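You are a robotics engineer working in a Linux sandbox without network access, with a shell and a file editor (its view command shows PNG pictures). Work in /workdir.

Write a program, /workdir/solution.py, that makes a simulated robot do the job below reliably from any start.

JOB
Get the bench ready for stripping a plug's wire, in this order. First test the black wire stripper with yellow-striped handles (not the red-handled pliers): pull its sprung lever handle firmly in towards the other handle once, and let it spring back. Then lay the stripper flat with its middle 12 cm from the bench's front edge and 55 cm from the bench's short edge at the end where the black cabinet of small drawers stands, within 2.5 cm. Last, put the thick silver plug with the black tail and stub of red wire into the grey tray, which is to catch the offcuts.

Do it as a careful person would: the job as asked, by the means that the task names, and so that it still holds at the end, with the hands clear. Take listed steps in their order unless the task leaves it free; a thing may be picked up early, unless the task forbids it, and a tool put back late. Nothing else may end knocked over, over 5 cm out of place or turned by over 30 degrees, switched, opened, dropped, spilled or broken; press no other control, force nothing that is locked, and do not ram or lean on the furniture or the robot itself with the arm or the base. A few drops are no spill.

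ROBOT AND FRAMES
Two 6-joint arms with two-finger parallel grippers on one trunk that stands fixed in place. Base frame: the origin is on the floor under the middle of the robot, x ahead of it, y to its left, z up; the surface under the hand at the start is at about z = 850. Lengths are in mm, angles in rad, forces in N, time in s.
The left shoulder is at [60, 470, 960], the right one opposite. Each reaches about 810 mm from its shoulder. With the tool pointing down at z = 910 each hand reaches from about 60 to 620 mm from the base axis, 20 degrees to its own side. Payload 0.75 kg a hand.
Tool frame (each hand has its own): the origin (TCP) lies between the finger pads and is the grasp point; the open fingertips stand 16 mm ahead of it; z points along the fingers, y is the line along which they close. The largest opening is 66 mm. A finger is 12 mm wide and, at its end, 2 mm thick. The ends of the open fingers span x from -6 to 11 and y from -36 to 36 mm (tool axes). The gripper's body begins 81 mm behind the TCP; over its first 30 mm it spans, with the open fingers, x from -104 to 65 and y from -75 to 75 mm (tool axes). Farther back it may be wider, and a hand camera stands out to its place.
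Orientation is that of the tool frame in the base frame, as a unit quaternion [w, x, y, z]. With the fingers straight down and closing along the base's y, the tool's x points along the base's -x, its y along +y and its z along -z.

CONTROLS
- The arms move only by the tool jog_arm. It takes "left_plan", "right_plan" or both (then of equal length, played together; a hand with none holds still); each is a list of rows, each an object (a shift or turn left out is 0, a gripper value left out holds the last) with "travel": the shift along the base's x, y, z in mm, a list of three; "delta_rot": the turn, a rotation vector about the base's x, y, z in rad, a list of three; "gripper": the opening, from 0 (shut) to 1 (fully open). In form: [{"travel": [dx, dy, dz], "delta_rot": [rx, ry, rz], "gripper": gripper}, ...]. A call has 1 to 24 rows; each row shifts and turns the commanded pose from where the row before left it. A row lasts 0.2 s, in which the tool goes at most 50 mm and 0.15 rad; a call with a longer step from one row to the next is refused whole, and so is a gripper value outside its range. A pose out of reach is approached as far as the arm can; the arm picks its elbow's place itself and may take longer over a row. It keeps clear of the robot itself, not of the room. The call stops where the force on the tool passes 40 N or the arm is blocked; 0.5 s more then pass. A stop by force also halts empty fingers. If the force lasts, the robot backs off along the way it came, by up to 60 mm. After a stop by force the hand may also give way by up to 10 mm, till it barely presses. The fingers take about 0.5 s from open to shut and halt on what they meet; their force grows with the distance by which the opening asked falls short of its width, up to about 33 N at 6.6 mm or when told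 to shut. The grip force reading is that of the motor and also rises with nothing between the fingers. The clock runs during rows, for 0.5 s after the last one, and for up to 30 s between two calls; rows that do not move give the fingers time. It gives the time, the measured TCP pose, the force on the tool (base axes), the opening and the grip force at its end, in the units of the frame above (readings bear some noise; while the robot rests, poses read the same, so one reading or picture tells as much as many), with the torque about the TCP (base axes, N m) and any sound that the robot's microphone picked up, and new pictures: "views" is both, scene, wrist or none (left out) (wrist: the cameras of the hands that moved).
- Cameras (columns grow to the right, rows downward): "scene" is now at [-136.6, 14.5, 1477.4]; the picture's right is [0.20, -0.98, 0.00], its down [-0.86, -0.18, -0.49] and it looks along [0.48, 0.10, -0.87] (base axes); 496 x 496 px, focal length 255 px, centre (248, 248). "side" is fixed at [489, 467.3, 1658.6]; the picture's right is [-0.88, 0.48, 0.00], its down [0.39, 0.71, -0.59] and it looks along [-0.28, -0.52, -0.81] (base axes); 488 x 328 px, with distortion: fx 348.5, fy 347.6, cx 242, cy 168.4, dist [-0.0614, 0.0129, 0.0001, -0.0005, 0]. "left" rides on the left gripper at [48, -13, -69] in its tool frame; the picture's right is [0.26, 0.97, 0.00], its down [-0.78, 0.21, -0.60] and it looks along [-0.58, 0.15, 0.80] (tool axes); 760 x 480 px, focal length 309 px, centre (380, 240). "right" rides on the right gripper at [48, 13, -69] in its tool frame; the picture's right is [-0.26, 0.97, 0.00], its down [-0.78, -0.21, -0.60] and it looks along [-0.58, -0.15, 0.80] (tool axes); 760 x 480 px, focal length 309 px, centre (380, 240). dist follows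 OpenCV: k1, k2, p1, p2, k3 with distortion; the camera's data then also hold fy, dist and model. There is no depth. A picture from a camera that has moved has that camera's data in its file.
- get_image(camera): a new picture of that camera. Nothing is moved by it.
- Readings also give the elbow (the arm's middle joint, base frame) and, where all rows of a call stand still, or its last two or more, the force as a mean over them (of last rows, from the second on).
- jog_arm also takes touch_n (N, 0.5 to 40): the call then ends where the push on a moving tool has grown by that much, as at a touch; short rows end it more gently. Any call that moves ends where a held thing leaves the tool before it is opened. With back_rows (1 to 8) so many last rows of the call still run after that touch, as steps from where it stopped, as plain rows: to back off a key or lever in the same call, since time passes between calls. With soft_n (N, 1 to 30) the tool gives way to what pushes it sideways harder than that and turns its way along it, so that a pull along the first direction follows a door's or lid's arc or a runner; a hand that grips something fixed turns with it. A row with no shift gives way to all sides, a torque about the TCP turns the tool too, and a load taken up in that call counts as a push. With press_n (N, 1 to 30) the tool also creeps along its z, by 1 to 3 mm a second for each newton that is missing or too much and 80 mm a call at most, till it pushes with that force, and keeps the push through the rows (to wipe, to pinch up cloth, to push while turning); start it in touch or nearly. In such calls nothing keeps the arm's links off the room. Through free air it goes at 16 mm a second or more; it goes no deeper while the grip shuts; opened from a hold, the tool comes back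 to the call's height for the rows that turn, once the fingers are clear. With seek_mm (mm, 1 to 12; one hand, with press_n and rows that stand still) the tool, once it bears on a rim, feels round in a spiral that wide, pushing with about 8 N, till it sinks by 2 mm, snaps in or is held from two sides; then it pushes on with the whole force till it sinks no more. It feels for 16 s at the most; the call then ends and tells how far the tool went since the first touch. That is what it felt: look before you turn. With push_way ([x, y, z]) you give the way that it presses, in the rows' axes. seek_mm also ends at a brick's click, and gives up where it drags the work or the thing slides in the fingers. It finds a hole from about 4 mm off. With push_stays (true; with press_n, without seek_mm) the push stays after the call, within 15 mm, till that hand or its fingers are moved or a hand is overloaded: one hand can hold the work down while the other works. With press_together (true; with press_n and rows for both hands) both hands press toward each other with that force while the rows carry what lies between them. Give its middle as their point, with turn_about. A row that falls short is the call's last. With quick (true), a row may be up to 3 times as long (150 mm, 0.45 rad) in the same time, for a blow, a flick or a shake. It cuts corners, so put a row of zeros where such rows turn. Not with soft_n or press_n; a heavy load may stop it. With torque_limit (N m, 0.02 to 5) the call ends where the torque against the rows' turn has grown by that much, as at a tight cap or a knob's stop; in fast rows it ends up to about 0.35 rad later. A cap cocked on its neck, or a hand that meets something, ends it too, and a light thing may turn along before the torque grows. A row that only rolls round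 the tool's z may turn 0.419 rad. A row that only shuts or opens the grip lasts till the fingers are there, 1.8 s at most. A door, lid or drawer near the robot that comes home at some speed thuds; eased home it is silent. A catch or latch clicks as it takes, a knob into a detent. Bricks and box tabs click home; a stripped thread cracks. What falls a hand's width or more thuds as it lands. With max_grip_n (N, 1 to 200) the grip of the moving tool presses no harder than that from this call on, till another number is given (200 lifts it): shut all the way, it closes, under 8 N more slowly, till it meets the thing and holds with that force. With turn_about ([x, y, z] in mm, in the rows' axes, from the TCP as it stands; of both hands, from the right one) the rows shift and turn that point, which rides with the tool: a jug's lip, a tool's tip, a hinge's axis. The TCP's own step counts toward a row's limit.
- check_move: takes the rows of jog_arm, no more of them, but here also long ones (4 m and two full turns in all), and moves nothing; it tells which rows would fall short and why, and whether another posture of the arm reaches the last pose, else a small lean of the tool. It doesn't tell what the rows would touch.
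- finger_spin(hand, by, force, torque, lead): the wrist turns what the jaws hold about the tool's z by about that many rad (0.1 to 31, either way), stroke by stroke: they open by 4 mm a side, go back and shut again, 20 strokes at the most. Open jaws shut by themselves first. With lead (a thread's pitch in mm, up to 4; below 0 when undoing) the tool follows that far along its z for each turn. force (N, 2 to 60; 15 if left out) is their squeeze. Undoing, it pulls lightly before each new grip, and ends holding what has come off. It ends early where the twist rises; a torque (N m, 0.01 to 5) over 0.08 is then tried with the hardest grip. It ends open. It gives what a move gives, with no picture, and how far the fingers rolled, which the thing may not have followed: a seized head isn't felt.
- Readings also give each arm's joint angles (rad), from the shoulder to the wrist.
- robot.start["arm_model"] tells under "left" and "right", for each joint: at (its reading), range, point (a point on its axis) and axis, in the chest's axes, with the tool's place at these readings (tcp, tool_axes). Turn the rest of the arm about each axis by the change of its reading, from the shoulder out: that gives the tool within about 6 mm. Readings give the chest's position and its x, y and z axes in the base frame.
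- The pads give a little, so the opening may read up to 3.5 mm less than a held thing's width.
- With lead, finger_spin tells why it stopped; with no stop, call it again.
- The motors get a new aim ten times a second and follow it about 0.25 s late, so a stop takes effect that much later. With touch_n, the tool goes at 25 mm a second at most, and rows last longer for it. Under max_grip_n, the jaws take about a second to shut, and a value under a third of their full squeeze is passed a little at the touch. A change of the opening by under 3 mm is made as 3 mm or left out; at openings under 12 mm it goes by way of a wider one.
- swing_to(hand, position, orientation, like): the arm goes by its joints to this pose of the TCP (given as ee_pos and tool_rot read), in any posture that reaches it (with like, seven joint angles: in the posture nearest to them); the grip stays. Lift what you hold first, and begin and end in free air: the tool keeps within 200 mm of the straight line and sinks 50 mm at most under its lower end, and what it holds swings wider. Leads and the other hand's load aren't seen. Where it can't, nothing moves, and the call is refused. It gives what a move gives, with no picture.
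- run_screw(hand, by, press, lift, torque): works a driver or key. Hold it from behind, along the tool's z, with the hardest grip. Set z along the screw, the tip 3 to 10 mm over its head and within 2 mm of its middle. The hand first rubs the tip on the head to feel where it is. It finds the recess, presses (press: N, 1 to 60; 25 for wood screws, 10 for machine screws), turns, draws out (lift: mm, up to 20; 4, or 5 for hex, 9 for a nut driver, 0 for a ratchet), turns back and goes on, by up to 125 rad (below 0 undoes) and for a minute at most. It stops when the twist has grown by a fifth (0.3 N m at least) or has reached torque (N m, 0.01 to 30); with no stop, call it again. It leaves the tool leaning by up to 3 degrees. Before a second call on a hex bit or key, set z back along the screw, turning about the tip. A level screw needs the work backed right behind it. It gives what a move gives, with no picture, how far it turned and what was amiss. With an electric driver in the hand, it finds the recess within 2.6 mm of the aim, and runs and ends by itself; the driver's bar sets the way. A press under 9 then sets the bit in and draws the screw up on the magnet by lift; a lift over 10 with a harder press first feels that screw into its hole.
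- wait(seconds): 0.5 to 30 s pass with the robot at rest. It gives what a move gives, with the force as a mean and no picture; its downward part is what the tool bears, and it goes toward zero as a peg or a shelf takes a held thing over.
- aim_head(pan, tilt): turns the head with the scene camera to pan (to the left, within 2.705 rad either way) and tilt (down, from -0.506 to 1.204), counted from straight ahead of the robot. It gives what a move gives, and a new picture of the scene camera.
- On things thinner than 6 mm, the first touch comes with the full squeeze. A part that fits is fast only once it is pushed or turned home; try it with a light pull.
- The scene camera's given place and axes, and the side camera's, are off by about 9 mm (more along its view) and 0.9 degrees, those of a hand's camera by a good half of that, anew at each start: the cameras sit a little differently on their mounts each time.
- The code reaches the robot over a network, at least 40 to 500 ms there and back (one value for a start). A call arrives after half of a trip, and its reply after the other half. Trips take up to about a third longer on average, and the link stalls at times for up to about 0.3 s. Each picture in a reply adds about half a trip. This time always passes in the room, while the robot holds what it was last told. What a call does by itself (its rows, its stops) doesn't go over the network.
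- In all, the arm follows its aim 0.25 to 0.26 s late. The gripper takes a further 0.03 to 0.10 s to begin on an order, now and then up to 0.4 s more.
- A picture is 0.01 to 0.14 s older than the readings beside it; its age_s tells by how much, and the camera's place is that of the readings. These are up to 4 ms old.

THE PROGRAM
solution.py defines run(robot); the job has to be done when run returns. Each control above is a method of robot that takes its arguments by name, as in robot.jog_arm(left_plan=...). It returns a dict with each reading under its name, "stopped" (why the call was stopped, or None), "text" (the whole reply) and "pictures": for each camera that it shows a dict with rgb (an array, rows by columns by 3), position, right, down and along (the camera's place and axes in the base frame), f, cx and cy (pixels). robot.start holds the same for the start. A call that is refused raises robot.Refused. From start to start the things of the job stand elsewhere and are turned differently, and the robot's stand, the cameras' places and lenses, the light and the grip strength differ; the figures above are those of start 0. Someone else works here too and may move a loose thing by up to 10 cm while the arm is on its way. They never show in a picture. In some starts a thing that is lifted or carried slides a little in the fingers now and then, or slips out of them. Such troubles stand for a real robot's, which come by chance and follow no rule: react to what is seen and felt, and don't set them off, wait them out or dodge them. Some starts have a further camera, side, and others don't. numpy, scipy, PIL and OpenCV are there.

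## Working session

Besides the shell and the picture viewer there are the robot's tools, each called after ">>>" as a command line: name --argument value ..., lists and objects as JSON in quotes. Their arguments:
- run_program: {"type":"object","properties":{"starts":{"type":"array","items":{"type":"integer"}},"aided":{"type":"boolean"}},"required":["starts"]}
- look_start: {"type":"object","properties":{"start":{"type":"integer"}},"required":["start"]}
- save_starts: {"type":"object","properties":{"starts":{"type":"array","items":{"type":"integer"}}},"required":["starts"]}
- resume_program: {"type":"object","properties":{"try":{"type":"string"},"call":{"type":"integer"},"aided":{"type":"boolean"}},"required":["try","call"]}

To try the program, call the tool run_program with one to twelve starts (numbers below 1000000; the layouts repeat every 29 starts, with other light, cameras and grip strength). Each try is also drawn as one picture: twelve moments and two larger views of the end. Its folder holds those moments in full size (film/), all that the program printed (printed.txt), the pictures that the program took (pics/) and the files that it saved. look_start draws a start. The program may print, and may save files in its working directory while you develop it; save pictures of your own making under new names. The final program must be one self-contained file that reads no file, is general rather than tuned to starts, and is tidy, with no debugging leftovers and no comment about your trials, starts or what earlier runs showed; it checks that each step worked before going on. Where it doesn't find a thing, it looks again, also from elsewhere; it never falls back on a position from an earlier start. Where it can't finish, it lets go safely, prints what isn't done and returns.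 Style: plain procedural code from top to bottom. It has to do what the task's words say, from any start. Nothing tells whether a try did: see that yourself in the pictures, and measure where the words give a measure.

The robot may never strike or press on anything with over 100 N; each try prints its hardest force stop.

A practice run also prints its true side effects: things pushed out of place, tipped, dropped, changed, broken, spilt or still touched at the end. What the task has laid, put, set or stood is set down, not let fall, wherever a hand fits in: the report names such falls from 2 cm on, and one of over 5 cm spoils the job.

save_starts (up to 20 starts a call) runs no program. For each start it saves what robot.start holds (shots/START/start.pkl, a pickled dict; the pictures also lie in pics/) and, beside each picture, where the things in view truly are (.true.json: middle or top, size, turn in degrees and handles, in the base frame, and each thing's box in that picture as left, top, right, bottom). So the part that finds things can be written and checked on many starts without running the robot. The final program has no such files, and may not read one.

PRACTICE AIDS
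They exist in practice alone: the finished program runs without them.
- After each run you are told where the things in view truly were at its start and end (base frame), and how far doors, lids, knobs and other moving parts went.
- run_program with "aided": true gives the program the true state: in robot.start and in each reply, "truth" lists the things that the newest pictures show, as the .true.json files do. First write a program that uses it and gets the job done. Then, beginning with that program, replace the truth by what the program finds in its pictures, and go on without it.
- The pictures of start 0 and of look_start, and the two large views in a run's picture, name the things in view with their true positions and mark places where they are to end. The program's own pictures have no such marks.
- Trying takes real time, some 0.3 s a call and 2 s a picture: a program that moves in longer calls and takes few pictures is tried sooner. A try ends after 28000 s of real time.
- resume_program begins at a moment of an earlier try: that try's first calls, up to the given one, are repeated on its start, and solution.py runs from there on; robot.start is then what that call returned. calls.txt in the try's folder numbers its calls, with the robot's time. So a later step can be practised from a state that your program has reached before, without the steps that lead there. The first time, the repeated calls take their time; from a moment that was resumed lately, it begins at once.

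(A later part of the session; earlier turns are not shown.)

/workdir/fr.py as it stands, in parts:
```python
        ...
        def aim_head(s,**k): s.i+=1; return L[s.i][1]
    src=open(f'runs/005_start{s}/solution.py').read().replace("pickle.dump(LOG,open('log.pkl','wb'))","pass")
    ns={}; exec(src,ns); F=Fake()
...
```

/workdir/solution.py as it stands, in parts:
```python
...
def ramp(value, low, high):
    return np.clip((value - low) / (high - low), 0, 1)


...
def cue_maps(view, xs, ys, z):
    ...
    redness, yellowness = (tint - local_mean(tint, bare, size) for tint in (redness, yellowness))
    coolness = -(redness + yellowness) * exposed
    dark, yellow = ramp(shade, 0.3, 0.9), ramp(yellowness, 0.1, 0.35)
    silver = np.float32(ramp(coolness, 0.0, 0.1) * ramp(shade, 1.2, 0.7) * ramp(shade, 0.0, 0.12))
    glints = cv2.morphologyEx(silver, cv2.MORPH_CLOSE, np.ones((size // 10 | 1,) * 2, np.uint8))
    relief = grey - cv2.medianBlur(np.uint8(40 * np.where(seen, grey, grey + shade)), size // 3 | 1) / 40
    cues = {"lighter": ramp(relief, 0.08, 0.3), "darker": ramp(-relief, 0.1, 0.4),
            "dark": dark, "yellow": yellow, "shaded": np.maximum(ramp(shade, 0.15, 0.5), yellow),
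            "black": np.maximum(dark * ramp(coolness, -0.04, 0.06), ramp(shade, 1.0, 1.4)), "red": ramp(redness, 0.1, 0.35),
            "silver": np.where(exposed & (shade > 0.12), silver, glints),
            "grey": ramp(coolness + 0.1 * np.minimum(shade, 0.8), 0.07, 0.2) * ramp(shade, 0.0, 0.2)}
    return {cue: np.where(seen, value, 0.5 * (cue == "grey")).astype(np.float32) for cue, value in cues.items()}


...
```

```bash
cd /workdir && python - <<'E'
s=open('solution.py').read()
old='''            "black": np.maximum(dark * ramp(coolness, -0.04, 0.06), ramp(shade, 1.0, 1.4)), "red": ramp(redness, 0.1, 0.35),
            "silver": np.where(exposed & (shade > 0.12), silver, glints),
'''
new='''            "black": np.maximum(dark * ramp(coolness, -0.04, 0.06), ramp(shade, 1.0, 1.4)),
            "red": ramp(redness, 0.1, 0.35), "silver": np.where(exposed & (shade > 0.12), silver, glints),
'''
assert s.count(old)==1
s=s.replace(old,new)
open('solution.py','w').write(s)
E
grep -v '# DEBUG' solution.py | awk 'length>120{print length": "$0}'; cat sm.py; cat mg.py
```

```text
import sys,glob,re
for d in sorted(glob.glob(f'runs/{sys.argv[1]}*'),key=lambda d:int(d.split('start')[1])):
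    t=open(d+'/trace.txt').read().splitlines()
    print('==',d,'OK' if any(l.startswith('Done: checking') for l in t) else [l for l in t if l.startswith(('Not','The'))][:2])
    print('  shifts',[re.sub(r' +',' ',re.sub(r'\.\d*','',l[6:])) for l in t if l.startswith('shift')],'ends',[l for l in t if l.startswith('ends')],'scenes',sum(l.startswith('  scene') for l in t),'looks',sum(l.startswith('  look') for l in t))
    M=[(l,re.search(r'\[\s*(\S+)\s+(\S+)\s+(\S+)\s*\].* w(\d+) F(\d+) Fz(\S+) o(\S+) g(\S+) ?(.*)',l)) for l in t if l.startswith(('r t','l t'))]
    for h in 'lr':
        m=[x for l,x in M if l[0]==h and x]
        held=[float(re.search(r'\[\s*\S+\s+\S+\s+([\d.]+)',l).group(1)) for l,x in M if l[0]==h and x and 5<float(x.group(7))<26 and float(x.group(8))>10]
        print('  ',h,'wmax',max(int(x.group(4)) for x in m),'Fmax',max(int(x.group(5)) for x in m),'held z',(round(max(held)-min(held)),len(held)) if held else None, 'sq',[x.group(7)+'/'+x.group(8) for x in m if 30<float(x.group(7))<60 and float(x.group(8))>10])
    for l,x in M:
        if x and x.group(9).strip() and 'heardclick, thud' not in x.group(9): print('    !',l[:150])
    F=[float(l.split()[1]) for l in t if l.startswith('  fit')]; print('   fits',sorted(F)[:4])
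import glob,re,sys,numpy as np
T=[];St=[];Fi=[];E=[];G=[]
for d in sorted(sum([glob.glob(f'runs/{a}_start*') for a in sys.argv[1:]],[])):
    t=open(d+'/trace.txt').read().splitlines(); look=None; first=True; o=66
    for k,l in enumerate(t):
        m=re.match(r'[lr] t.* o(\S+) g',l)
        if m: o=float(m.group(1))
        m=re.match(r'  (look|scene) (\d+)',l)
        if m: look=int(m.group(2)); first=True
        if l.startswith('  see') and first:
            first=False
            s=float(re.search(r"'score': (\S+?),",l).group(1))
            if "'grey'" in l: T.append((s,d[5:],look,o))
            if "'yellow'" in l:
                f=float(t[k+1].split()[1]) if t[k+1].startswith('  fit') else None
                St.append((s,d[5:],look,f))
        if l.startswith('  edge'): E.append((float(l.split()[3]),d[5:],look,l))
print('tray free',sorted(x for x in T if x[3]>60)[:8]); print('tray held',sorted(x for x in T if x[3]<60)[:6])
print('stripper',sorted(St,key=lambda x:x[0])[:22]); print('fit',sorted([x for x in St if x[3] is not None],key=lambda x:x[3])[:10])
for e in sorted(E)[:6]: print(e)
```

>>> run_program --starts '[142,200,201,202,203,204,205,206,207,208,209,210]'

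```text
start 142: the program ran to its end; ended at 189 s after 108 calls; force stops 0; side effects: none; picture: runs/014_start142/film.png
truly, at the start (base frame, mm): wire stripper lever middle [318.0, 253.0, 857.0], turned to -0.0 degrees (shut 0.0, open 11.0); wire stripper middle [339.0, 245.0, 856.0], turned -90.0 degrees; workbench front strip top [410.0, -300.0, 850.0], turned -90.0 degrees; xlr plug middle [521.0, -83.0, 858.0], turned 134.0 degrees; grey scrap tray top [450.0, -250.0, 851.0], turned -90.0 degrees; grey scrap tray middle [450.0, -250.0, 862.0], turned -90.0 degrees; usb plug middle [629.0, -179.0, 854.0], turned 52.0 degrees; pliers arm middle [677.0, -62.0, 854.0], turned to -0.0 degrees (shut 0.0, open 30.0); sprung tester contact middle [590.0, 255.0, 868.0], slid to -0.0 (shut 0.0, open 3.0); mini usb plug middle [655.0, -263.0, 854.0], turned -16.0 degrees; usb lead middle [694.0, -140.0, 853.0]; long-nose pliers middle [701.0, -46.0, 854.0], turned -90.0 degrees; small clear bag middle [697.0, -196.0, 850.0], its own corners [[664.0, -149.0, 850.0], [667.0, -245.0, 850.0], [729.0, -244.0, 850.0], [726.0, -148.0, 850.0]], 100% lying open; battery tester middle [610.0, 230.0, 861.0], turned -90.0 degrees; small jack plug middle [658.0, -334.0, 855.0], turned -97.0 degrees; soldering iron middle [711.0, -65.0, 871.0], turned 137.0 degrees
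truly, at the end (base frame, mm): wire stripper lever middle [362.0, 42.0, 857.0], turned to -0.0 degrees (shut 0.0, open 11.0); wire stripper middle [384.0, 45.0, 856.0], turned -61.0 degrees; workbench front strip top [410.0, -300.0, 850.0], turned -90.0 degrees; xlr plug middle [447.0, -254.0, 860.0], turned -92.0 degrees; grey scrap tray top [450.0, -250.0, 851.0], turned -90.0 degrees; grey scrap tray middle [450.0, -250.0, 862.0], turned -90.0 degrees; sponge middle [600.0, 370.0, 866.0]; new brass piezo disc middle [555.0, -630.0, 850.0], turned -90.0 degrees; battery tester middle [610.0, 230.0, 861.0], turned -90.0 degrees; small jack plug middle [658.0, -334.0, 855.0], turned -97.0 degrees; mini usb plug middle [655.0, -263.0, 854.0], turned -16.0 degrees
truly, parts that move: wire stripper lever turns from 0 (shut) to 11 (open) degrees: -0 at the start, -0 to 11 on the way, -0 at the end; pliers arm turns from 0 (shut) to 30 (open) degrees: -0 at the start, -0 to -0 on the way, -0 at the end; sprung tester contact slides from 0 (shut) to 3 (open) mm: -0 at the start, -0 to -0 on the way, -0 at the end; recorder record key slides from 0 (shut) to 1 (open) mm: -0 at the start, -0 to -0 on the way, -0 at the end; recorder power key slides from 0 (shut) to 1 (open) mm: -0 at the start, -0 to -0 on the way, -0 at the end; recorder file key slides from 0 (shut) to 1 (open) mm: -0 at the start, -0 to -0 on the way, -0 at the end; recorder mark key slides from 0 (shut) to 1 (open) mm: -0 at the start, -0 to -0 on the way, -0 at the end; recorder gain minus key slides from 0 (shut) to 1 (open) mm: -0 at the start, -0 to -0 on the way, -0 at the end

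start 200: the program ran to its end; ended at 182 s after 119 calls; force stops 0; side effects: none; picture: runs/014_start200/film.png
truly, at the start (base frame, mm): wire stripper lever middle [318.0, 253.0, 857.0], turned to -0.0 degrees (shut 0.0, open 11.0); wire stripper middle [339.0, 245.0, 856.0], turned -90.0 degrees; workbench front strip top [410.0, -300.0, 850.0], turned -90.0 degrees; xlr plug middle [521.0, -83.0, 858.0], turned 134.0 degrees; grey scrap tray top [450.0, -250.0, 851.0], turned -90.0 degrees; grey scrap tray middle [450.0, -250.0, 862.0], turned -90.0 degrees; sprung tester contact middle [590.0, 255.0, 868.0], slid to -0.0 (shut 0.0, open 3.0); battery tester middle [610.0, 230.0, 861.0], turned -90.0 degrees; usb plug middle [629.0, -179.0, 854.0], turned 52.0 degrees; sponge middle [600.0, 370.0, 866.0]; pliers arm middle [677.0, -62.0, 854.0], turned to -0.0 degrees (shut 0.0, open 30.0); mini usb plug middle [655.0, -263.0, 854.0], turned -16.0 degrees; usb lead middle [694.0, -140.0, 853.0]; small clear bag middle [697.0, -196.0, 850.0], its own corners [[664.0, -149.0, 850.0], [667.0, -245.0, 850.0], [729.0, -244.0, 850.0], [726.0, -148.0, 850.0]], 100% lying open; long-nose pliers middle [701.0, -46.0, 854.0], turned -90.0 degrees; small jack plug middle [658.0, -334.0, 855.0], turned -97.0 degrees
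truly, at the end (base frame, mm): wire stripper lever middle [362.0, 46.0, 857.0], turned to -0.0 degrees (shut 0.0, open 11.0); wire stripper middle [384.0, 49.0, 856.0], turned -61.0 degrees; workbench front strip top [410.0, -300.0, 850.0], turned -90.0 degrees; xlr plug middle [443.0, -257.0, 860.0], turned -84.0 degrees; grey scrap tray top [450.0, -250.0, 851.0], turned -90.0 degrees; grey scrap tray middle [450.0, -250.0, 862.0], turned -90.0 degrees; sponge middle [600.0, 370.0, 866.0]; new brass piezo disc middle [555.0, -630.0, 850.0], turned -90.0 degrees; sprung tester contact middle [590.0, 255.0, 868.0], slid to -0.0 (shut 0.0, open 3.0); small jack plug middle [658.0, -334.0, 855.0], turned -97.0 degrees; battery tester middle [610.0, 230.0, 861.0], turned -90.0 degrees; mini usb plug middle [655.0, -263.0, 854.0], turned -16.0 degrees
truly, parts that move: wire stripper lever turns from 0 (shut) to 11 (open) degrees: -0 at the start, -0 to 11 on the way, -0 at the end; sprung tester contact slides from 0 (shut) to 3 (open) mm: -0 at the start, -0 to -0 on the way, -0 at the end; pliers arm turns from 0 (shut) to 30 (open) degrees: -0 at the start, -0 to -0 on the way, -0 at the end; recorder record key slides from 0 (shut) to 1 (open) mm: -0 at the start, -0 to -0 on the way, -0 at the end; recorder stop key slides from 0 (shut) to 1 (open) mm: -0 at the start, -0 to -0 on the way, -0 at the end; recorder power key slides from 0 (shut) to 1 (open) mm: -0 at the start, -0 to -0 on the way, -0 at the end; recorder file key slides from 0 (shut) to 1 (open) mm: -0 at the start, -0 to -0 on the way, -0 at the end; recorder gain minus key slides from 0 (shut) to 1 (open) mm: -0 at the start, -0 to -0 on the way, -0 at the end

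start 201: the program ran to its end; ended at 205 s after 114 calls; force stops 0; side effects: none; picture: runs/014_start201/film.png
truly, at the start (base frame, mm): wire stripper lever middle [388.0, 312.0, 857.0], turned to -0.0 degrees (shut 0.0, open 11.0); wire stripper middle [409.0, 304.0, 856.0], turned -90.0 degrees; workbench front strip top [360.0, -250.0, 850.0], turned -90.0 degrees; xlr plug middle [330.0, -69.0, 858.0], turned 29.0 degrees; grey scrap tray top [400.0, -200.0, 851.0], turned -90.0 degrees; grey scrap tray middle [400.0, -200.0, 862.0], turned -90.0 degrees; sprung tester contact middle [540.0, 305.0, 868.0], slid to -0.0 (shut 0.0, open 3.0); usb plug middle [579.0, -129.0, 854.0], turned 52.0 degrees; battery tester middle [560.0, 280.0, 861.0], turned -90.0 degrees; pliers arm middle [627.0, -12.0, 854.0], turned to -0.0 degrees (shut 0.0, open 30.0); sponge middle [550.0, 420.0, 866.0]; usb lead middle [644.0, -90.0, 853.0]; mini usb plug middle [605.0, -213.0, 854.0], turned -16.0 degrees; small clear bag middle [647.0, -146.0, 850.0], its own corners [[614.0, -99.0, 850.0], [617.0, -195.0, 850.0], [679.0, -194.0, 850.0], [676.0, -98.0, 850.0]], 100% lying open; long-nose pliers middle [651.0, 4.0, 854.0], turned -90.0 degrees; small jack plug middle [608.0, -284.0, 855.0], turned -97.0 degrees
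truly, at the end (base frame, mm): wire stripper lever middle [325.0, 95.0, 857.0], turned to -0.0 degrees (shut 0.0, open 11.0); wire stripper middle [348.0, 99.0, 856.0], turned -62.0 degrees; workbench front strip top [360.0, -250.0, 850.0], turned -90.0 degrees; xlr plug middle [404.0, -192.0, 860.0], turned 87.0 degrees; grey scrap tray top [400.0, -200.0, 851.0], turned -90.0 degrees; sponge middle [550.0, 420.0, 866.0]; new brass piezo disc middle [505.0, -580.0, 850.0], turned -90.0 degrees; grey scrap tray middle [400.0, -200.0, 862.0], turned -90.0 degrees; battery tester middle [560.0, 280.0, 861.0], turned -90.0 degrees; brass tip cleaner middle [525.0, -710.0, 859.0], turned -90.0 degrees; small jack plug middle [608.0, -284.0, 855.0], turned -97.0 degrees; tip cleaner tray middle [525.0, -710.0, 854.0], turned -90.0 degrees; white battery cell middle [665.0, 492.0, 859.0], turned 0.0 degrees; blue parts tray middle [665.0, 510.0, 861.0], turned -90.0 degrees; purple battery cell middle [665.0, 522.0, 859.0], turned 0.0 degrees; green battery cell middle [665.0, 552.0, 859.0], turned 0.0 degrees
truly, parts that move: wire stripper lever turns from 0 (shut) to 11 (open) degrees: -0 at the start, -0 to 11 on the way, -0 at the end; sprung tester contact slides from 0 (shut) to 3 (open) mm: -0 at the start, -0 to -0 on the way, -0 at the end; pliers arm turns from 0 (shut) to 30 (open) degrees: -0 at the start, -0 to -0 on the way, -0 at the end; recorder record key slides from 0 (shut) to 1 (open) mm: -0 at the start, -0 to -0 on the way, -0 at the end; recorder power key slides from 0 (shut) to 1 (open) mm: -0 at the start, -0 to -0 on the way, -0 at the end; recorder file key slides from 0 (shut) to 1 (open) mm: -0 at the start, -0 to -0 on the way, -0 at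 the end; recorder gain minus key slides from 0 (shut) to 1 (open) mm: -0 at the start, -0 to -0 on the way, -0 at the end; recorder mark key slides from 0 (shut) to 1 (open) mm: -0 at the start, -0 to -0 on the way, -0 at the end

start 202: the program ran to its end; ended at 260 s after 149 calls; force stops 0; side effects: none; picture: runs/014_start202/film.png
truly, at the start (base frame, mm): wire stripper lever middle [421.0, 212.0, 857.0], turned to -0.0 degrees (shut 0.0, open 11.0); wire stripper middle [442.0, 204.0, 856.0], turned -90.0 degrees; workbench front strip top [360.0, -350.0, 850.0], turned -90.0 degrees; xlr plug middle [404.0, -196.0, 858.0], turned 21.0 degrees; grey scrap tray top [400.0, -300.0, 851.0], turned -90.0 degrees; grey scrap tray middle [400.0, -300.0, 862.0], turned -90.0 degrees; sprung tester contact middle [540.0, 205.0, 868.0], slid to -0.0 (shut 0.0, open 3.0); battery tester middle [560.0, 180.0, 861.0], turned -90.0 degrees; sponge middle [550.0, 320.0, 866.0]; usb plug middle [579.0, -229.0, 854.0], turned 52.0 degrees; pliers arm middle [627.0, -112.0, 854.0], turned to -0.0 degrees (shut 0.0, open 30.0); usb lead middle [644.0, -190.0, 853.0]; mini usb plug middle [605.0, -313.0, 854.0], turned -16.0 degrees; long-nose pliers middle [651.0, -96.0, 854.0], turned -90.0 degrees; small clear bag middle [647.0, -246.0, 850.0], its own corners [[614.0, -199.0, 850.0], [617.0, -295.0, 850.0], [679.0, -294.0, 850.0], [676.0, -198.0, 850.0]], 100% lying open; soldering iron middle [661.0, -115.0, 871.0], turned 137.0 degrees
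truly, at the end (base frame, mm): wire stripper lever middle [316.0, -8.0, 857.0], turned to -0.0 degrees (shut 0.0, open 11.0); wire stripper middle [338.0, -5.0, 856.0], turned -65.0 degrees; workbench front strip top [360.0, -350.0, 850.0], turned -90.0 degrees; xlr plug middle [400.0, -297.0, 860.0], turned 79.0 degrees; grey scrap tray top [406.0, -301.0, 851.0], turned -89.0 degrees; grey scrap tray middle [406.0, -301.0, 862.0], turned -89.0 degrees; sponge middle [550.0, 320.0, 866.0]; small jack plug middle [608.0, -384.0, 855.0], turned -97.0 degrees; new brass piezo disc middle [505.0, -680.0, 850.0], turned -90.0 degrees; mini usb plug middle [605.0, -313.0, 854.0], turned -16.0 degrees; usb plug middle [579.0, -229.0, 854.0], turned 52.0 degrees; green battery cell middle [665.0, 452.0, 859.0], turned 0.0 degrees; purple battery cell middle [665.0, 422.0, 859.0], turned 0.0 degrees; white battery cell middle [665.0, 392.0, 859.0], turned 0.0 degrees; blue parts tray middle [665.0, 410.0, 861.0], turned -90.0 degrees; battery tester middle [560.0, 180.0, 861.0], turned -90.0 degrees
truly, parts that move: wire stripper lever turns from 0 (shut) to 11 (open) degrees: -0 at the start, -0 to 11 on the way, -0 at the end; sprung tester contact slides from 0 (shut) to 3 (open) mm: -0 at the start, -0 to -0 on the way, -0 at the end; pliers arm turns from 0 (shut) to 30 (open) degrees: -0 at the start, -0 to -0 on the way, -0 at the end; recorder gain minus key slides from 0 (shut) to 1 (open) mm: -0 at the start, -0 to -0 on the way, -0 at the end; recorder gain plus key slides from 0 (shut) to 1 (open) mm: -0 at the start, -0 to -0 on the way, -0 at the end; recorder record key slides from 0 (shut) to 1 (open) mm: -0 at the start, -0 to -0 on the way, -0 at the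 end; recorder power key slides from 0 (shut) to 1 (open) mm: -0 at the start, -0 to -0 on the way, -0 at the end; recorder file key slides from 0 (shut) to 1 (open) mm: -0 at the start, -0 to -0 on the way, -0 at the end

start 203: the program ran to its end; ended at 202 s after 104 calls; force stops 0; side effects: none; picture: runs/014_start203/film.png
truly, at the start (base frame, mm): wire stripper lever middle [298.0, 240.0, 857.0], turned to -0.0 degrees (shut 0.0, open 11.0); wire stripper middle [319.0, 232.0, 856.0], turned -90.0 degrees; workbench front strip top [360.0, -300.0, 850.0], turned -90.0 degrees; xlr plug middle [473.0, -140.0, 858.0], turned 98.0 degrees; grey scrap tray top [400.0, -250.0, 851.0], turned -90.0 degrees; sprung tester contact middle [540.0, 255.0, 868.0], slid to -0.0 (shut 0.0, open 3.0); battery tester middle [560.0, 230.0, 861.0], turned -90.0 degrees; sponge middle [550.0, 370.0, 866.0]; grey scrap tray middle [400.0, -250.0, 862.0], turned -90.0 degrees; usb plug middle [579.0, -179.0, 854.0], turned 52.0 degrees; pliers arm middle [627.0, -62.0, 854.0], turned to -0.0 degrees (shut 0.0, open 30.0); white battery cell middle [665.0, 442.0, 859.0], turned 0.0 degrees; blue parts tray middle [665.0, 460.0, 861.0], turned -90.0 degrees; long-nose pliers middle [651.0, -46.0, 854.0], turned -90.0 degrees; purple battery cell middle [665.0, 472.0, 859.0], turned 0.0 degrees; usb lead middle [644.0, -140.0, 853.0]
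truly, at the end (base frame, mm): wire stripper lever middle [321.0, 43.0, 857.0], turned to -0.0 degrees (shut 0.0, open 11.0); wire stripper middle [344.0, 44.0, 856.0], turned -68.0 degrees; workbench front strip top [360.0, -300.0, 850.0], turned -90.0 degrees; xlr plug middle [395.0, -249.0, 860.0], turned 86.0 degrees; grey scrap tray top [403.0, -252.0, 851.0], turned -90.0 degrees; grey scrap tray middle [403.0, -252.0, 862.0], turned -90.0 degrees; sponge middle [550.0, 370.0, 866.0]; new brass piezo disc middle [505.0, -630.0, 850.0], turned -90.0 degrees; small jack plug middle [608.0, -334.0, 855.0], turned -97.0 degrees; battery tester middle [560.0, 230.0, 861.0], turned -90.0 degrees; mini usb plug middle [605.0, -263.0, 854.0], turned -16.0 degrees; white battery cell middle [665.0, 442.0, 859.0], turned 0.0 degrees; purple battery cell middle [665.0, 472.0, 859.0], turned 0.0 degrees; blue parts tray middle [665.0, 460.0, 861.0], turned -90.0 degrees; green battery cell middle [665.0, 502.0, 859.0], turned 0.0 degrees; brass tip cleaner middle [525.0, -760.0, 859.0], turned -90.0 degrees
truly, parts that move: wire stripper lever turns from 0 (shut) to 11 (open) degrees: -0 at the start, -0 to 11 on the way, -0 at the end; sprung tester contact slides from 0 (shut) to 3 (open) mm: -0 at the start, -0 to -0 on the way, -0 at the end; pliers arm turns from 0 (shut) to 30 (open) degrees: -0 at the start, -0 to -0 on the way, -0 at the end; recorder record key slides from 0 (shut) to 1 (open) mm: -0 at the start, -0 to -0 on the way, -0 at the end; recorder power key slides from 0 (shut) to 1 (open) mm: -0 at the start, -0 to -0 on the way, -0 at the end; recorder file key slides from 0 (shut) to 1 (open) mm: -0 at the start, -0 to -0 on the way, -0 at the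 end; recorder gain minus key slides from 0 (shut) to 1 (open) mm: -0 at the start, -0 to -0 on the way, -0 at the end; recorder mark key slides from 0 (shut) to 1 (open) mm: -0 at the start, -0 to -0 on the way, -0 at the end

start 204: the program ran to its end; ended at 167 s after 108 calls; force stops 0; side effects: none; picture: runs/014_start204/film.png
truly, at the start (base frame, mm): wire stripper lever middle [339.0, 275.0, 857.0], turned to -0.0 degrees (shut 0.0, open 11.0); wire stripper middle [360.0, 267.0, 856.0], turned -90.0 degrees; workbench front strip top [360.0, -300.0, 850.0], turned -90.0 degrees; xlr plug middle [409.0, -130.0, 858.0], turned 99.0 degrees; grey scrap tray top [400.0, -250.0, 851.0], turned -90.0 degrees; grey scrap tray middle [400.0, -250.0, 862.0], turned -90.0 degrees; sprung tester contact middle [540.0, 255.0, 868.0], slid to -0.0 (shut 0.0, open 3.0); battery tester middle [560.0, 230.0, 861.0], turned -90.0 degrees; sponge middle [550.0, 370.0, 866.0]; usb plug middle [579.0, -179.0, 854.0], turned 52.0 degrees; pliers arm middle [627.0, -62.0, 854.0], turned to -0.0 degrees (shut 0.0, open 30.0); usb lead middle [644.0, -140.0, 853.0]; mini usb plug middle [605.0, -263.0, 854.0], turned -16.0 degrees; long-nose pliers middle [651.0, -46.0, 854.0], turned -90.0 degrees; small clear bag middle [647.0, -197.0, 850.0], its own corners [[614.0, -149.0, 850.0], [617.0, -245.0, 850.0], [679.0, -244.0, 850.0], [676.0, -148.0, 850.0]], 100% lying open
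truly, at the end (base frame, mm): wire stripper lever middle [316.0, 44.0, 857.0], turned to -0.0 degrees (shut 0.0, open 11.0); wire stripper middle [339.0, 45.0, 856.0], turned -66.0 degrees; workbench front strip top [360.0, -300.0, 850.0], turned -90.0 degrees; xlr plug middle [394.0, -251.0, 860.0], turned 86.0 degrees; grey scrap tray top [404.0, -251.0, 851.0], turned -90.0 degrees; grey scrap tray middle [404.0, -251.0, 862.0], turned -90.0 degrees; sponge middle [550.0, 370.0, 866.0]; new brass piezo disc middle [505.0, -630.0, 850.0], turned -90.0 degrees; sprung tester contact middle [540.0, 255.0, 868.0], slid to -0.0 (shut 0.0, open 3.0); small jack plug middle [608.0, -334.0, 855.0], turned -97.0 degrees; battery tester middle [560.0, 230.0, 861.0], turned -90.0 degrees; mini usb plug middle [605.0, -263.0, 854.0], turned -16.0 degrees; white battery cell middle [665.0, 442.0, 859.0], turned 0.0 degrees; purple battery cell middle [665.0, 472.0, 859.0], turned 0.0 degrees; blue parts tray middle [665.0, 460.0, 861.0], turned -90.0 degrees; brass tip cleaner middle [525.0, -760.0, 859.0], turned -90.0 degrees
truly, parts that move: wire stripper lever turns from 0 (shut) to 11 (open) degrees: -0 at the start, -0 to 11 on the way, -0 at the end; sprung tester contact slides from 0 (shut) to 3 (open) mm: -0 at the start, -0 to -0 on the way, -0 at the end; pliers arm turns from 0 (shut) to 30 (open) degrees: -0 at the start, -0 to -0 on the way, -0 at the end; recorder record key slides from 0 (shut) to 1 (open) mm: -0 at the start, -0 to -0 on the way, -0 at the end; recorder stop key slides from 0 (shut) to 1 (open) mm: -0 at the start, -0 to -0 on the way, -0 at the end; recorder power key slides from 0 (shut) to 1 (open) mm: -0 at the start, -0 to -0 on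 the way, -0 at the end; recorder file key slides from 0 (shut) to 1 (open) mm: -0 at the start, -0 to -0 on the way, -0 at the end; recorder gain minus key slides from 0 (shut) to 1 (open) mm: -0 at the start, -0 to -0 on the way, -0 at the end

start 205: the program ran to its end; ended at 184 s after 104 calls; force stops 0; side effects: none; picture: runs/014_start205/film.png
truly, at the start (base frame, mm): wire stripper lever middle [314.0, 296.0, 857.0], turned to -0.0 degrees (shut 0.0, open 11.0); wire stripper middle [335.0, 288.0, 856.0], turned -90.0 degrees; workbench front strip top [360.0, -250.0, 850.0], turned -90.0 degrees; xlr plug middle [280.0, -88.0, 858.0], turned -60.0 degrees; grey scrap tray top [400.0, -200.0, 851.0], turned -90.0 degrees; sprung tester contact middle [540.0, 305.0, 868.0], slid to -0.0 (shut 0.0, open 3.0); grey scrap tray middle [400.0, -200.0, 862.0], turned -90.0 degrees; battery tester middle [560.0, 280.0, 861.0], turned -90.0 degrees; sponge middle [550.0, 420.0, 866.0]; usb plug middle [579.0, -129.0, 854.0], turned 52.0 degrees; pliers arm middle [627.0, -12.0, 854.0], turned to -0.0 degrees (shut 0.0, open 30.0); mini usb plug middle [605.0, -213.0, 854.0], turned -16.0 degrees; usb lead middle [644.0, -90.0, 853.0]; small clear bag middle [647.0, -146.0, 850.0], its own corners [[614.0, -99.0, 850.0], [617.0, -195.0, 850.0], [679.0, -194.0, 850.0], [676.0, -98.0, 850.0]], 100% lying open; long-nose pliers middle [651.0, 4.0, 854.0], turned -90.0 degrees; small jack plug middle [608.0, -284.0, 855.0], turned -97.0 degrees
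truly, at the end (base frame, mm): wire stripper lever middle [314.0, 94.0, 857.0], turned to -0.0 degrees (shut 0.0, open 11.0); wire stripper middle [337.0, 96.0, 856.0], turned -65.0 degrees; workbench front strip top [360.0, -250.0, 850.0], turned -90.0 degrees; xlr plug middle [402.0, -202.0, 860.0], turned -89.0 degrees; grey scrap tray top [400.0, -200.0, 851.0], turned -90.0 degrees; sponge middle [550.0, 420.0, 866.0]; new brass piezo disc middle [505.0, -580.0, 850.0], turned -90.0 degrees; sprung tester contact middle [540.0, 305.0, 868.0], slid to -0.0 (shut 0.0, open 3.0); grey scrap tray middle [400.0, -200.0, 862.0], turned -90.0 degrees; battery tester middle [560.0, 280.0, 861.0], turned -90.0 degrees; brass tip cleaner middle [525.0, -710.0, 859.0], turned -90.0 degrees; small jack plug middle [608.0, -284.0, 855.0], turned -97.0 degrees; tip cleaner tray middle [525.0, -710.0, 854.0], turned -90.0 degrees; white battery cell middle [665.0, 492.0, 859.0], turned 0.0 degrees; blue parts tray middle [665.0, 510.0, 861.0], turned -90.0 degrees; purple battery cell middle [665.0, 522.0, 859.0], turned 0.0 degrees
truly, parts that move: wire stripper lever turns from 0 (shut) to 11 (open) degrees: -0 at the start, -0 to 11 on the way, -0 at the end; sprung tester contact slides from 0 (shut) to 3 (open) mm: -0 at the start, -0 to -0 on the way, -0 at the end; pliers arm turns from 0 (shut) to 30 (open) degrees: -0 at the start, -0 to -0 on the way, -0 at the end; recorder record key slides from 0 (shut) to 1 (open) mm: -0 at the start, -0 to -0 on the way, -0 at the end; recorder power key slides from 0 (shut) to 1 (open) mm: -0 at the start, -0 to -0 on the way, -0 at the end; recorder file key slides from 0 (shut) to 1 (open) mm: -0 at the start, -0 to -0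 on the way, -0 at the end; recorder gain minus key slides from 0 (shut) to 1 (open) mm: -0 at the start, -0 to -0 on the way, -0 at the end; recorder mark key slides from 0 (shut) to 1 (open) mm: -0 at the start, -0 to -0 on the way, -0 at the end

start 206: the program ran to its end; ended at 150 s after 106 calls; force stops 0; side effects: none; picture: runs/014_start206/film.png
truly, at the start (base frame, mm): wire stripper lever middle [329.0, 317.0, 857.0], turned to -0.0 degrees (shut 0.0, open 11.0); wire stripper middle [350.0, 309.0, 856.0], turned -90.0 degrees; workbench front strip top [360.0, -250.0, 850.0], turned -90.0 degrees; xlr plug middle [316.0, -49.0, 858.0], turned 65.0 degrees; grey scrap tray top [400.0, -200.0, 851.0], turned -90.0 degrees; grey scrap tray middle [400.0, -200.0, 862.0], turned -90.0 degrees; usb plug middle [579.0, -129.0, 854.0], turned 52.0 degrees; sprung tester contact middle [540.0, 305.0, 868.0], slid to -0.0 (shut 0.0, open 3.0); pliers arm middle [627.0, -12.0, 854.0], turned to -0.0 degrees (shut 0.0, open 30.0); battery tester middle [560.0, 280.0, 861.0], turned -90.0 degrees; usb lead middle [644.0, -90.0, 853.0]; mini usb plug middle [605.0, -213.0, 854.0], turned -16.0 degrees; long-nose pliers middle [651.0, 4.0, 854.0], turned -90.0 degrees; small clear bag middle [647.0, -147.0, 850.0], its own corners [[614.0, -99.0, 850.0], [617.0, -195.0, 850.0], [679.0, -194.0, 850.0], [676.0, -98.0, 850.0]], 100% lying open; sponge middle [550.0, 420.0, 866.0]; soldering iron middle [661.0, -15.0, 871.0], turned 137.0 degrees
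truly, at the end (base frame, mm): wire stripper lever middle [311.0, 91.0, 857.0], turned to -0.0 degrees (shut 0.0, open 11.0); wire stripper middle [333.0, 94.0, 856.0], turned -63.0 degrees; workbench front strip top [360.0, -250.0, 850.0], turned -90.0 degrees; xlr plug middle [396.0, -198.0, 860.0], turned 83.0 degrees; grey scrap tray top [402.0, -199.0, 851.0], turned -90.0 degrees; sponge middle [550.0, 420.0, 866.0]; new brass piezo disc middle [505.0, -580.0, 850.0], turned -90.0 degrees; sprung tester contact middle [540.0, 305.0, 868.0], slid to -0.0 (shut 0.0, open 3.0); grey scrap tray middle [402.0, -199.0, 862.0], turned -90.0 degrees; battery tester middle [560.0, 280.0, 861.0], turned -90.0 degrees; brass tip cleaner middle [525.0, -710.0, 859.0], turned -90.0 degrees; small jack plug middle [608.0, -284.0, 855.0], turned -97.0 degrees; tip cleaner tray middle [525.0, -710.0, 854.0], turned -90.0 degrees; blue parts tray middle [665.0, 510.0, 861.0], turned -90.0 degrees; soldering iron cord middle [700.0, -462.0, 856.0]
truly, parts that move: wire stripper lever turns from 0 (shut) to 11 (open) degrees: -0 at the start, -0 to 11 on the way, -0 at the end; sprung tester contact slides from 0 (shut) to 3 (open) mm: -0 at the start, -0 to -0 on the way, -0 at the end; pliers arm turns from 0 (shut) to 30 (open) degrees: -0 at the start, -0 to -0 on the way, -0 at the end; recorder power key slides from 0 (shut) to 1 (open) mm: -0 at the start, -0 to -0 on the way, -0 at the end; recorder file key slides from 0 (shut) to 1 (open) mm: -0 at the start, -0 to -0 on the way, -0 at the end; recorder gain minus key slides from 0 (shut) to 1 (open) mm: -0 at the start, -0 to -0 on the way, -0 at the end; recorder mark key slides from 0 (shut) to 1 (open) mm: -0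 at the start, -0 to -0 on the way, -0 at the end; recorder erase key slides from 0 (shut) to 1 (open) mm: -0 at the start, -0 to -0 on the way, -0 at the end

start 207: the program ran to its end; ended at 183 s after 106 calls; force stops 0; side effects: none; picture: runs/014_start207/film.png
truly, at the start (base frame, mm): wire stripper lever middle [380.0, 240.0, 857.0], turned to -0.0 degrees (shut 0.0, open 11.0); wire stripper middle [401.0, 232.0, 856.0], turned -90.0 degrees; workbench front strip top [360.0, -300.0, 850.0], turned -90.0 degrees; xlr plug middle [267.0, -111.0, 858.0], turned -138.0 degrees; grey scrap tray top [400.0, -250.0, 851.0], turned -90.0 degrees; sprung tester contact middle [540.0, 255.0, 868.0], slid to -0.0 (shut 0.0, open 3.0); battery tester middle [560.0, 230.0, 861.0], turned -90.0 degrees; sponge middle [550.0, 370.0, 866.0]; grey scrap tray middle [400.0, -250.0, 862.0], turned -90.0 degrees; usb plug middle [579.0, -179.0, 854.0], turned 52.0 degrees; pliers arm middle [627.0, -62.0, 854.0], turned to -0.0 degrees (shut 0.0, open 30.0); white battery cell middle [665.0, 442.0, 859.0], turned 0.0 degrees; usb lead middle [644.0, -140.0, 853.0]; long-nose pliers middle [651.0, -46.0, 854.0], turned -90.0 degrees; blue parts tray middle [665.0, 460.0, 861.0], turned -90.0 degrees; mini usb plug middle [605.0, -263.0, 854.0], turned -16.0 degrees
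truly, at the end (base frame, mm): wire stripper lever middle [311.0, 43.0, 857.0], turned to -0.0 degrees (shut 0.0, open 11.0); wire stripper middle [332.0, 49.0, 856.0], turned -55.0 degrees; workbench front strip top [360.0, -300.0, 850.0], turned -90.0 degrees; xlr plug middle [401.0, -251.0, 860.0], turned -87.0 degrees; grey scrap tray top [405.0, -251.0, 851.0], turned -90.0 degrees; grey scrap tray middle [405.0, -251.0, 862.0], turned -90.0 degrees; sponge middle [550.0, 370.0, 866.0]; new brass piezo disc middle [505.0, -630.0, 850.0], turned -90.0 degrees; sprung tester contact middle [540.0, 255.0, 868.0], slid to -0.0 (shut 0.0, open 3.0); small jack plug middle [608.0, -334.0, 855.0], turned -97.0 degrees; battery tester middle [560.0, 230.0, 861.0], turned -90.0 degrees; mini usb plug middle [605.0, -263.0, 854.0], turned -16.0 degrees; blue parts tray middle [665.0, 460.0, 861.0], turned -90.0 degrees; brass tip cleaner middle [525.0, -760.0, 859.0], turned -90.0 degrees; tip cleaner tray middle [525.0, -760.0, 854.0], turned -90.0 degrees; usb plug middle [579.0, -179.0, 854.0], turned 52.0 degrees
truly, parts that move: wire stripper lever turns from 0 (shut) to 11 (open) degrees: -0 at the start, -0 to 11 on the way, -0 at the end; sprung tester contact slides from 0 (shut) to 3 (open) mm: -0 at the start, -0 to -0 on the way, -0 at the end; pliers arm turns from 0 (shut) to 30 (open) degrees: -0 at the start, -0 to -0 on the way, -0 at the end; recorder record key slides from 0 (shut) to 1 (open) mm: -0 at the start, -0 to -0 on the way, -0 at the end; recorder power key slides from 0 (shut) to 1 (open) mm: -0 at the start, -0 to -0 on the way, -0 at the end; recorder file key slides from 0 (shut) to 1 (open) mm: -0 at the start, -0 to -0 on the way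, -0 at the end; recorder gain minus key slides from 0 (shut) to 1 (open) mm: -0 at the start, -0 to -0 on the way, -0 at the end; recorder mark key slides from 0 (shut) to 1 (open) mm: -0 at the start, -0 to -0 on the way, -0 at the end

start 208: the program ran to its end; ended at 156 s after 104 calls; force stops 0; side effects: none; picture: runs/014_start208/film.png
truly, at the start (base frame, mm): wire stripper lever middle [357.0, 246.0, 857.0], turned to -0.0 degrees (shut 0.0, open 11.0); wire stripper middle [378.0, 238.0, 856.0], turned -90.0 degrees; workbench front strip top [360.0, -300.0, 850.0], turned -90.0 degrees; xlr plug middle [496.0, -94.0, 858.0], turned -62.0 degrees; grey scrap tray top [400.0, -250.0, 851.0], turned -90.0 degrees; grey scrap tray middle [400.0, -250.0, 862.0], turned -90.0 degrees; sprung tester contact middle [540.0, 255.0, 868.0], slid to -0.0 (shut 0.0, open 3.0); battery tester middle [560.0, 230.0, 861.0], turned -90.0 degrees; usb plug middle [579.0, -179.0, 854.0], turned 52.0 degrees; pliers arm middle [627.0, -62.0, 854.0], turned to -0.0 degrees (shut 0.0, open 30.0); mini usb plug middle [605.0, -263.0, 854.0], turned -16.0 degrees; sponge middle [550.0, 370.0, 866.0]; usb lead middle [644.0, -140.0, 853.0]; small clear bag middle [647.0, -196.0, 850.0], its own corners [[614.0, -149.0, 850.0], [617.0, -245.0, 850.0], [679.0, -244.0, 850.0], [676.0, -148.0, 850.0]], 100% lying open; long-nose pliers middle [651.0, -46.0, 854.0], turned -90.0 degrees; small jack plug middle [608.0, -334.0, 855.0], turned -97.0 degrees
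truly, at the end (base frame, mm): wire stripper lever middle [319.0, 47.0, 857.0], turned to -0.0 degrees (shut 0.0, open 11.0); wire stripper middle [342.0, 49.0, 856.0], turned -64.0 degrees; workbench front strip top [360.0, -300.0, 850.0], turned -90.0 degrees; xlr plug middle [399.0, -250.0, 860.0], turned -91.0 degrees; grey scrap tray top [400.0, -250.0, 851.0], turned -90.0 degrees; grey scrap tray middle [400.0, -250.0, 862.0], turned -90.0 degrees; sponge middle [550.0, 370.0, 866.0]; new brass piezo disc middle [505.0, -630.0, 850.0], turned -90.0 degrees; small jack plug middle [608.0, -334.0, 855.0], turned -97.0 degrees; battery tester middle [560.0, 230.0, 861.0], turned -90.0 degrees; white battery cell middle [665.0, 442.0, 859.0], turned 0.0 degrees; mini usb plug middle [605.0, -263.0, 854.0], turned -16.0 degrees; purple battery cell middle [665.0, 472.0, 859.0], turned 0.0 degrees; blue parts tray middle [665.0, 460.0, 861.0], turned -90.0 degrees; green battery cell middle [665.0, 502.0, 859.0], turned 0.0 degrees; brass tip cleaner middle [525.0, -760.0, 859.0], turned -90.0 degrees
truly, parts that move: wire stripper lever turns from 0 (shut) to 11 (open) degrees: -0 at the start, -0 to 11 on the way, -0 at the end; sprung tester contact slides from 0 (shut) to 3 (open) mm: -0 at the start, -0 to -0 on the way, -0 at the end; pliers arm turns from 0 (shut) to 30 (open) degrees: -0 at the start, -0 to -0 on the way, -0 at the end; recorder record key slides from 0 (shut) to 1 (open) mm: -0 at the start, -0 to -0 on the way, -0 at the end; recorder power key slides from 0 (shut) to 1 (open) mm: -0 at the start, -0 to -0 on the way, -0 at the end; recorder gain minus key slides from 0 (shut) to 1 (open) mm: -0 at the start, -0 to -0 on the way, -0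 at the end; recorder file key slides from 0 (shut) to 1 (open) mm: -0 at the start, -0 to -0 on the way, -0 at the end

start 209: the program ran to its end; ended at 166 s after 115 calls; force stops 0; side effects: none; picture: runs/014_start209/film.png
truly, at the start (base frame, mm): wire stripper lever middle [416.0, 321.0, 857.0], turned to -0.0 degrees (shut 0.0, open 11.0); wire stripper middle [437.0, 313.0, 856.0], turned -90.0 degrees; workbench front strip top [360.0, -250.0, 850.0], turned -90.0 degrees; xlr plug middle [345.0, -32.0, 858.0], turned -53.0 degrees; grey scrap tray top [400.0, -200.0, 851.0], turned -90.0 degrees; grey scrap tray middle [400.0, -200.0, 862.0], turned -90.0 degrees; battery tester middle [560.0, 280.0, 861.0], turned -90.0 degrees; usb plug middle [579.0, -129.0, 854.0], turned 52.0 degrees; sponge middle [550.0, 420.0, 866.0]; pliers arm middle [627.0, -12.0, 854.0], turned to -0.0 degrees (shut 0.0, open 30.0); usb lead middle [644.0, -90.0, 853.0]; long-nose pliers middle [651.0, 4.0, 854.0], turned -90.0 degrees; mini usb plug middle [605.0, -213.0, 854.0], turned -16.0 degrees; small clear bag middle [647.0, -146.0, 850.0], its own corners [[614.0, -99.0, 850.0], [617.0, -195.0, 850.0], [679.0, -194.0, 850.0], [676.0, -98.0, 850.0]], 100% lying open
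truly, at the end (base frame, mm): wire stripper lever middle [321.0, 102.0, 857.0], turned to -0.0 degrees (shut 0.0, open 11.0); wire stripper middle [344.0, 105.0, 856.0], turned -62.0 degrees; workbench front strip top [360.0, -250.0, 850.0], turned -90.0 degrees; xlr plug middle [400.0, -202.0, 860.0], turned -94.0 degrees; grey scrap tray top [398.0, -200.0, 851.0], turned -90.0 degrees; sponge middle [550.0, 420.0, 866.0]; new brass piezo disc middle [505.0, -580.0, 850.0], turned -90.0 degrees; grey scrap tray middle [398.0, -200.0, 862.0], turned -90.0 degrees; battery tester middle [560.0, 280.0, 861.0], turned -90.0 degrees; brass tip cleaner middle [525.0, -710.0, 859.0], turned -90.0 degrees; tip cleaner tray middle [525.0, -710.0, 854.0], turned -90.0 degrees; small jack plug middle [608.0, -284.0, 855.0], turned -97.0 degrees; white battery cell middle [665.0, 492.0, 859.0], turned 0.0 degrees; blue parts tray middle [665.0, 510.0, 861.0], turned -90.0 degrees; purple battery cell middle [665.0, 522.0, 859.0], turned 0.0 degrees; green battery cell middle [665.0, 552.0, 859.0], turned 0.0 degrees
truly, parts that move: wire stripper lever turns from 0 (shut) to 11 (open) degrees: -0 at the start, -0 to 11 on the way, -0 at the end; pliers arm turns from 0 (shut) to 30 (open) degrees: -0 at the start, -0 to -0 on the way, -0 at the end; sprung tester contact slides from 0 (shut) to 3 (open) mm: -0 at the start, -0 to -0 on the way, -0 at the end; recorder record key slides from 0 (shut) to 1 (open) mm: -0 at the start, -0 to -0 on the way, -0 at the end; recorder power key slides from 0 (shut) to 1 (open) mm: -0 at the start, -0 to -0 on the way, -0 at the end; recorder file key slides from 0 (shut) to 1 (open) mm: -0 at the start, -0 to -0 on the way, -0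 at the end; recorder gain minus key slides from 0 (shut) to 1 (open) mm: -0 at the start, -0 to -0 on the way, -0 at the end; recorder mark key slides from 0 (shut) to 1 (open) mm: -0 at the start, -0 to -0 on the way, -0 at the end

start 210: the program ran to its end; ended at 235 s after 157 calls; force stops 0; side effects: none; picture: runs/014_start210/film.png
truly, at the start (base frame, mm): wire stripper lever middle [409.0, 248.0, 857.0], turned to -0.0 degrees (shut 0.0, open 11.0); wire stripper middle [430.0, 240.0, 856.0], turned -90.0 degrees; workbench front strip top [360.0, -300.0, 850.0], turned -90.0 degrees; xlr plug middle [501.0, -80.0, 858.0], turned 3.0 degrees; grey scrap tray top [400.0, -250.0, 851.0], turned -90.0 degrees; sprung tester contact middle [540.0, 255.0, 868.0], slid to -0.0 (shut 0.0, open 3.0); battery tester middle [560.0, 230.0, 861.0], turned -90.0 degrees; grey scrap tray middle [400.0, -250.0, 862.0], turned -90.0 degrees; sponge middle [550.0, 370.0, 866.0]; usb plug middle [579.0, -179.0, 854.0], turned 52.0 degrees; pliers arm middle [627.0, -62.0, 854.0], turned to -0.0 degrees (shut 0.0, open 30.0); long-nose pliers middle [651.0, -46.0, 854.0], turned -90.0 degrees; mini usb plug middle [605.0, -263.0, 854.0], turned -16.0 degrees; usb lead middle [644.0, -140.0, 853.0]
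truly, at the end (base frame, mm): wire stripper lever middle [312.0, 43.0, 857.0], turned to -0.0 degrees (shut 0.0, open 11.0); wire stripper middle [335.0, 46.0, 856.0], turned -62.0 degrees; workbench front strip top [360.0, -300.0, 850.0], turned -90.0 degrees; xlr plug middle [394.0, -245.0, 860.0], turned 83.0 degrees; grey scrap tray top [400.0, -250.0, 851.0], turned -90.0 degrees; grey scrap tray middle [400.0, -250.0, 862.0], turned -90.0 degrees; sponge middle [550.0, 370.0, 866.0]; new brass piezo disc middle [505.0, -630.0, 850.0], turned -90.0 degrees; small jack plug middle [608.0, -334.0, 855.0], turned -97.0 degrees; battery tester middle [560.0, 230.0, 861.0], turned -90.0 degrees; mini usb plug middle [605.0, -263.0, 854.0], turned -16.0 degrees; blue parts tray middle [665.0, 460.0, 861.0], turned -90.0 degrees; green battery cell middle [665.0, 502.0, 859.0], turned 0.0 degrees; brass tip cleaner middle [525.0, -760.0, 859.0], turned -90.0 degrees; usb plug middle [579.0, -179.0, 854.0], turned 52.0 degrees; tip cleaner tray middle [525.0, -760.0, 854.0], turned -90.0 degrees
truly, parts that move: wire stripper lever turns from 0 (shut) to 11 (open) degrees: -0 at the start, -0 to 11 on the way, -0 at the end; sprung tester contact slides from 0 (shut) to 3 (open) mm: -0 at the start, -0 to -0 on the way, -0 at the end; pliers arm turns from 0 (shut) to 30 (open) degrees: -0 at the start, -0 to -0 on the way, -0 at the end; recorder record key slides from 0 (shut) to 1 (open) mm: -0 at the start, -0 to -0 on the way, -0 at the end; recorder power key slides from 0 (shut) to 1 (open) mm: -0 at the start, -0 to -0 on the way, -0 at the end; recorder file key slides from 0 (shut) to 1 (open) mm: -0 at the start, -0 to -0 on the way, -0 at the end; recorder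 mark key slides from 0 (shut) to 1 (open) mm: -0 at the start, -0 to -0 on the way, -0 at the end; recorder gain minus key slides from 0 (shut) to 1 (open) mm: -0 at the start, -0 to -0 on the way, -0 at the end
```

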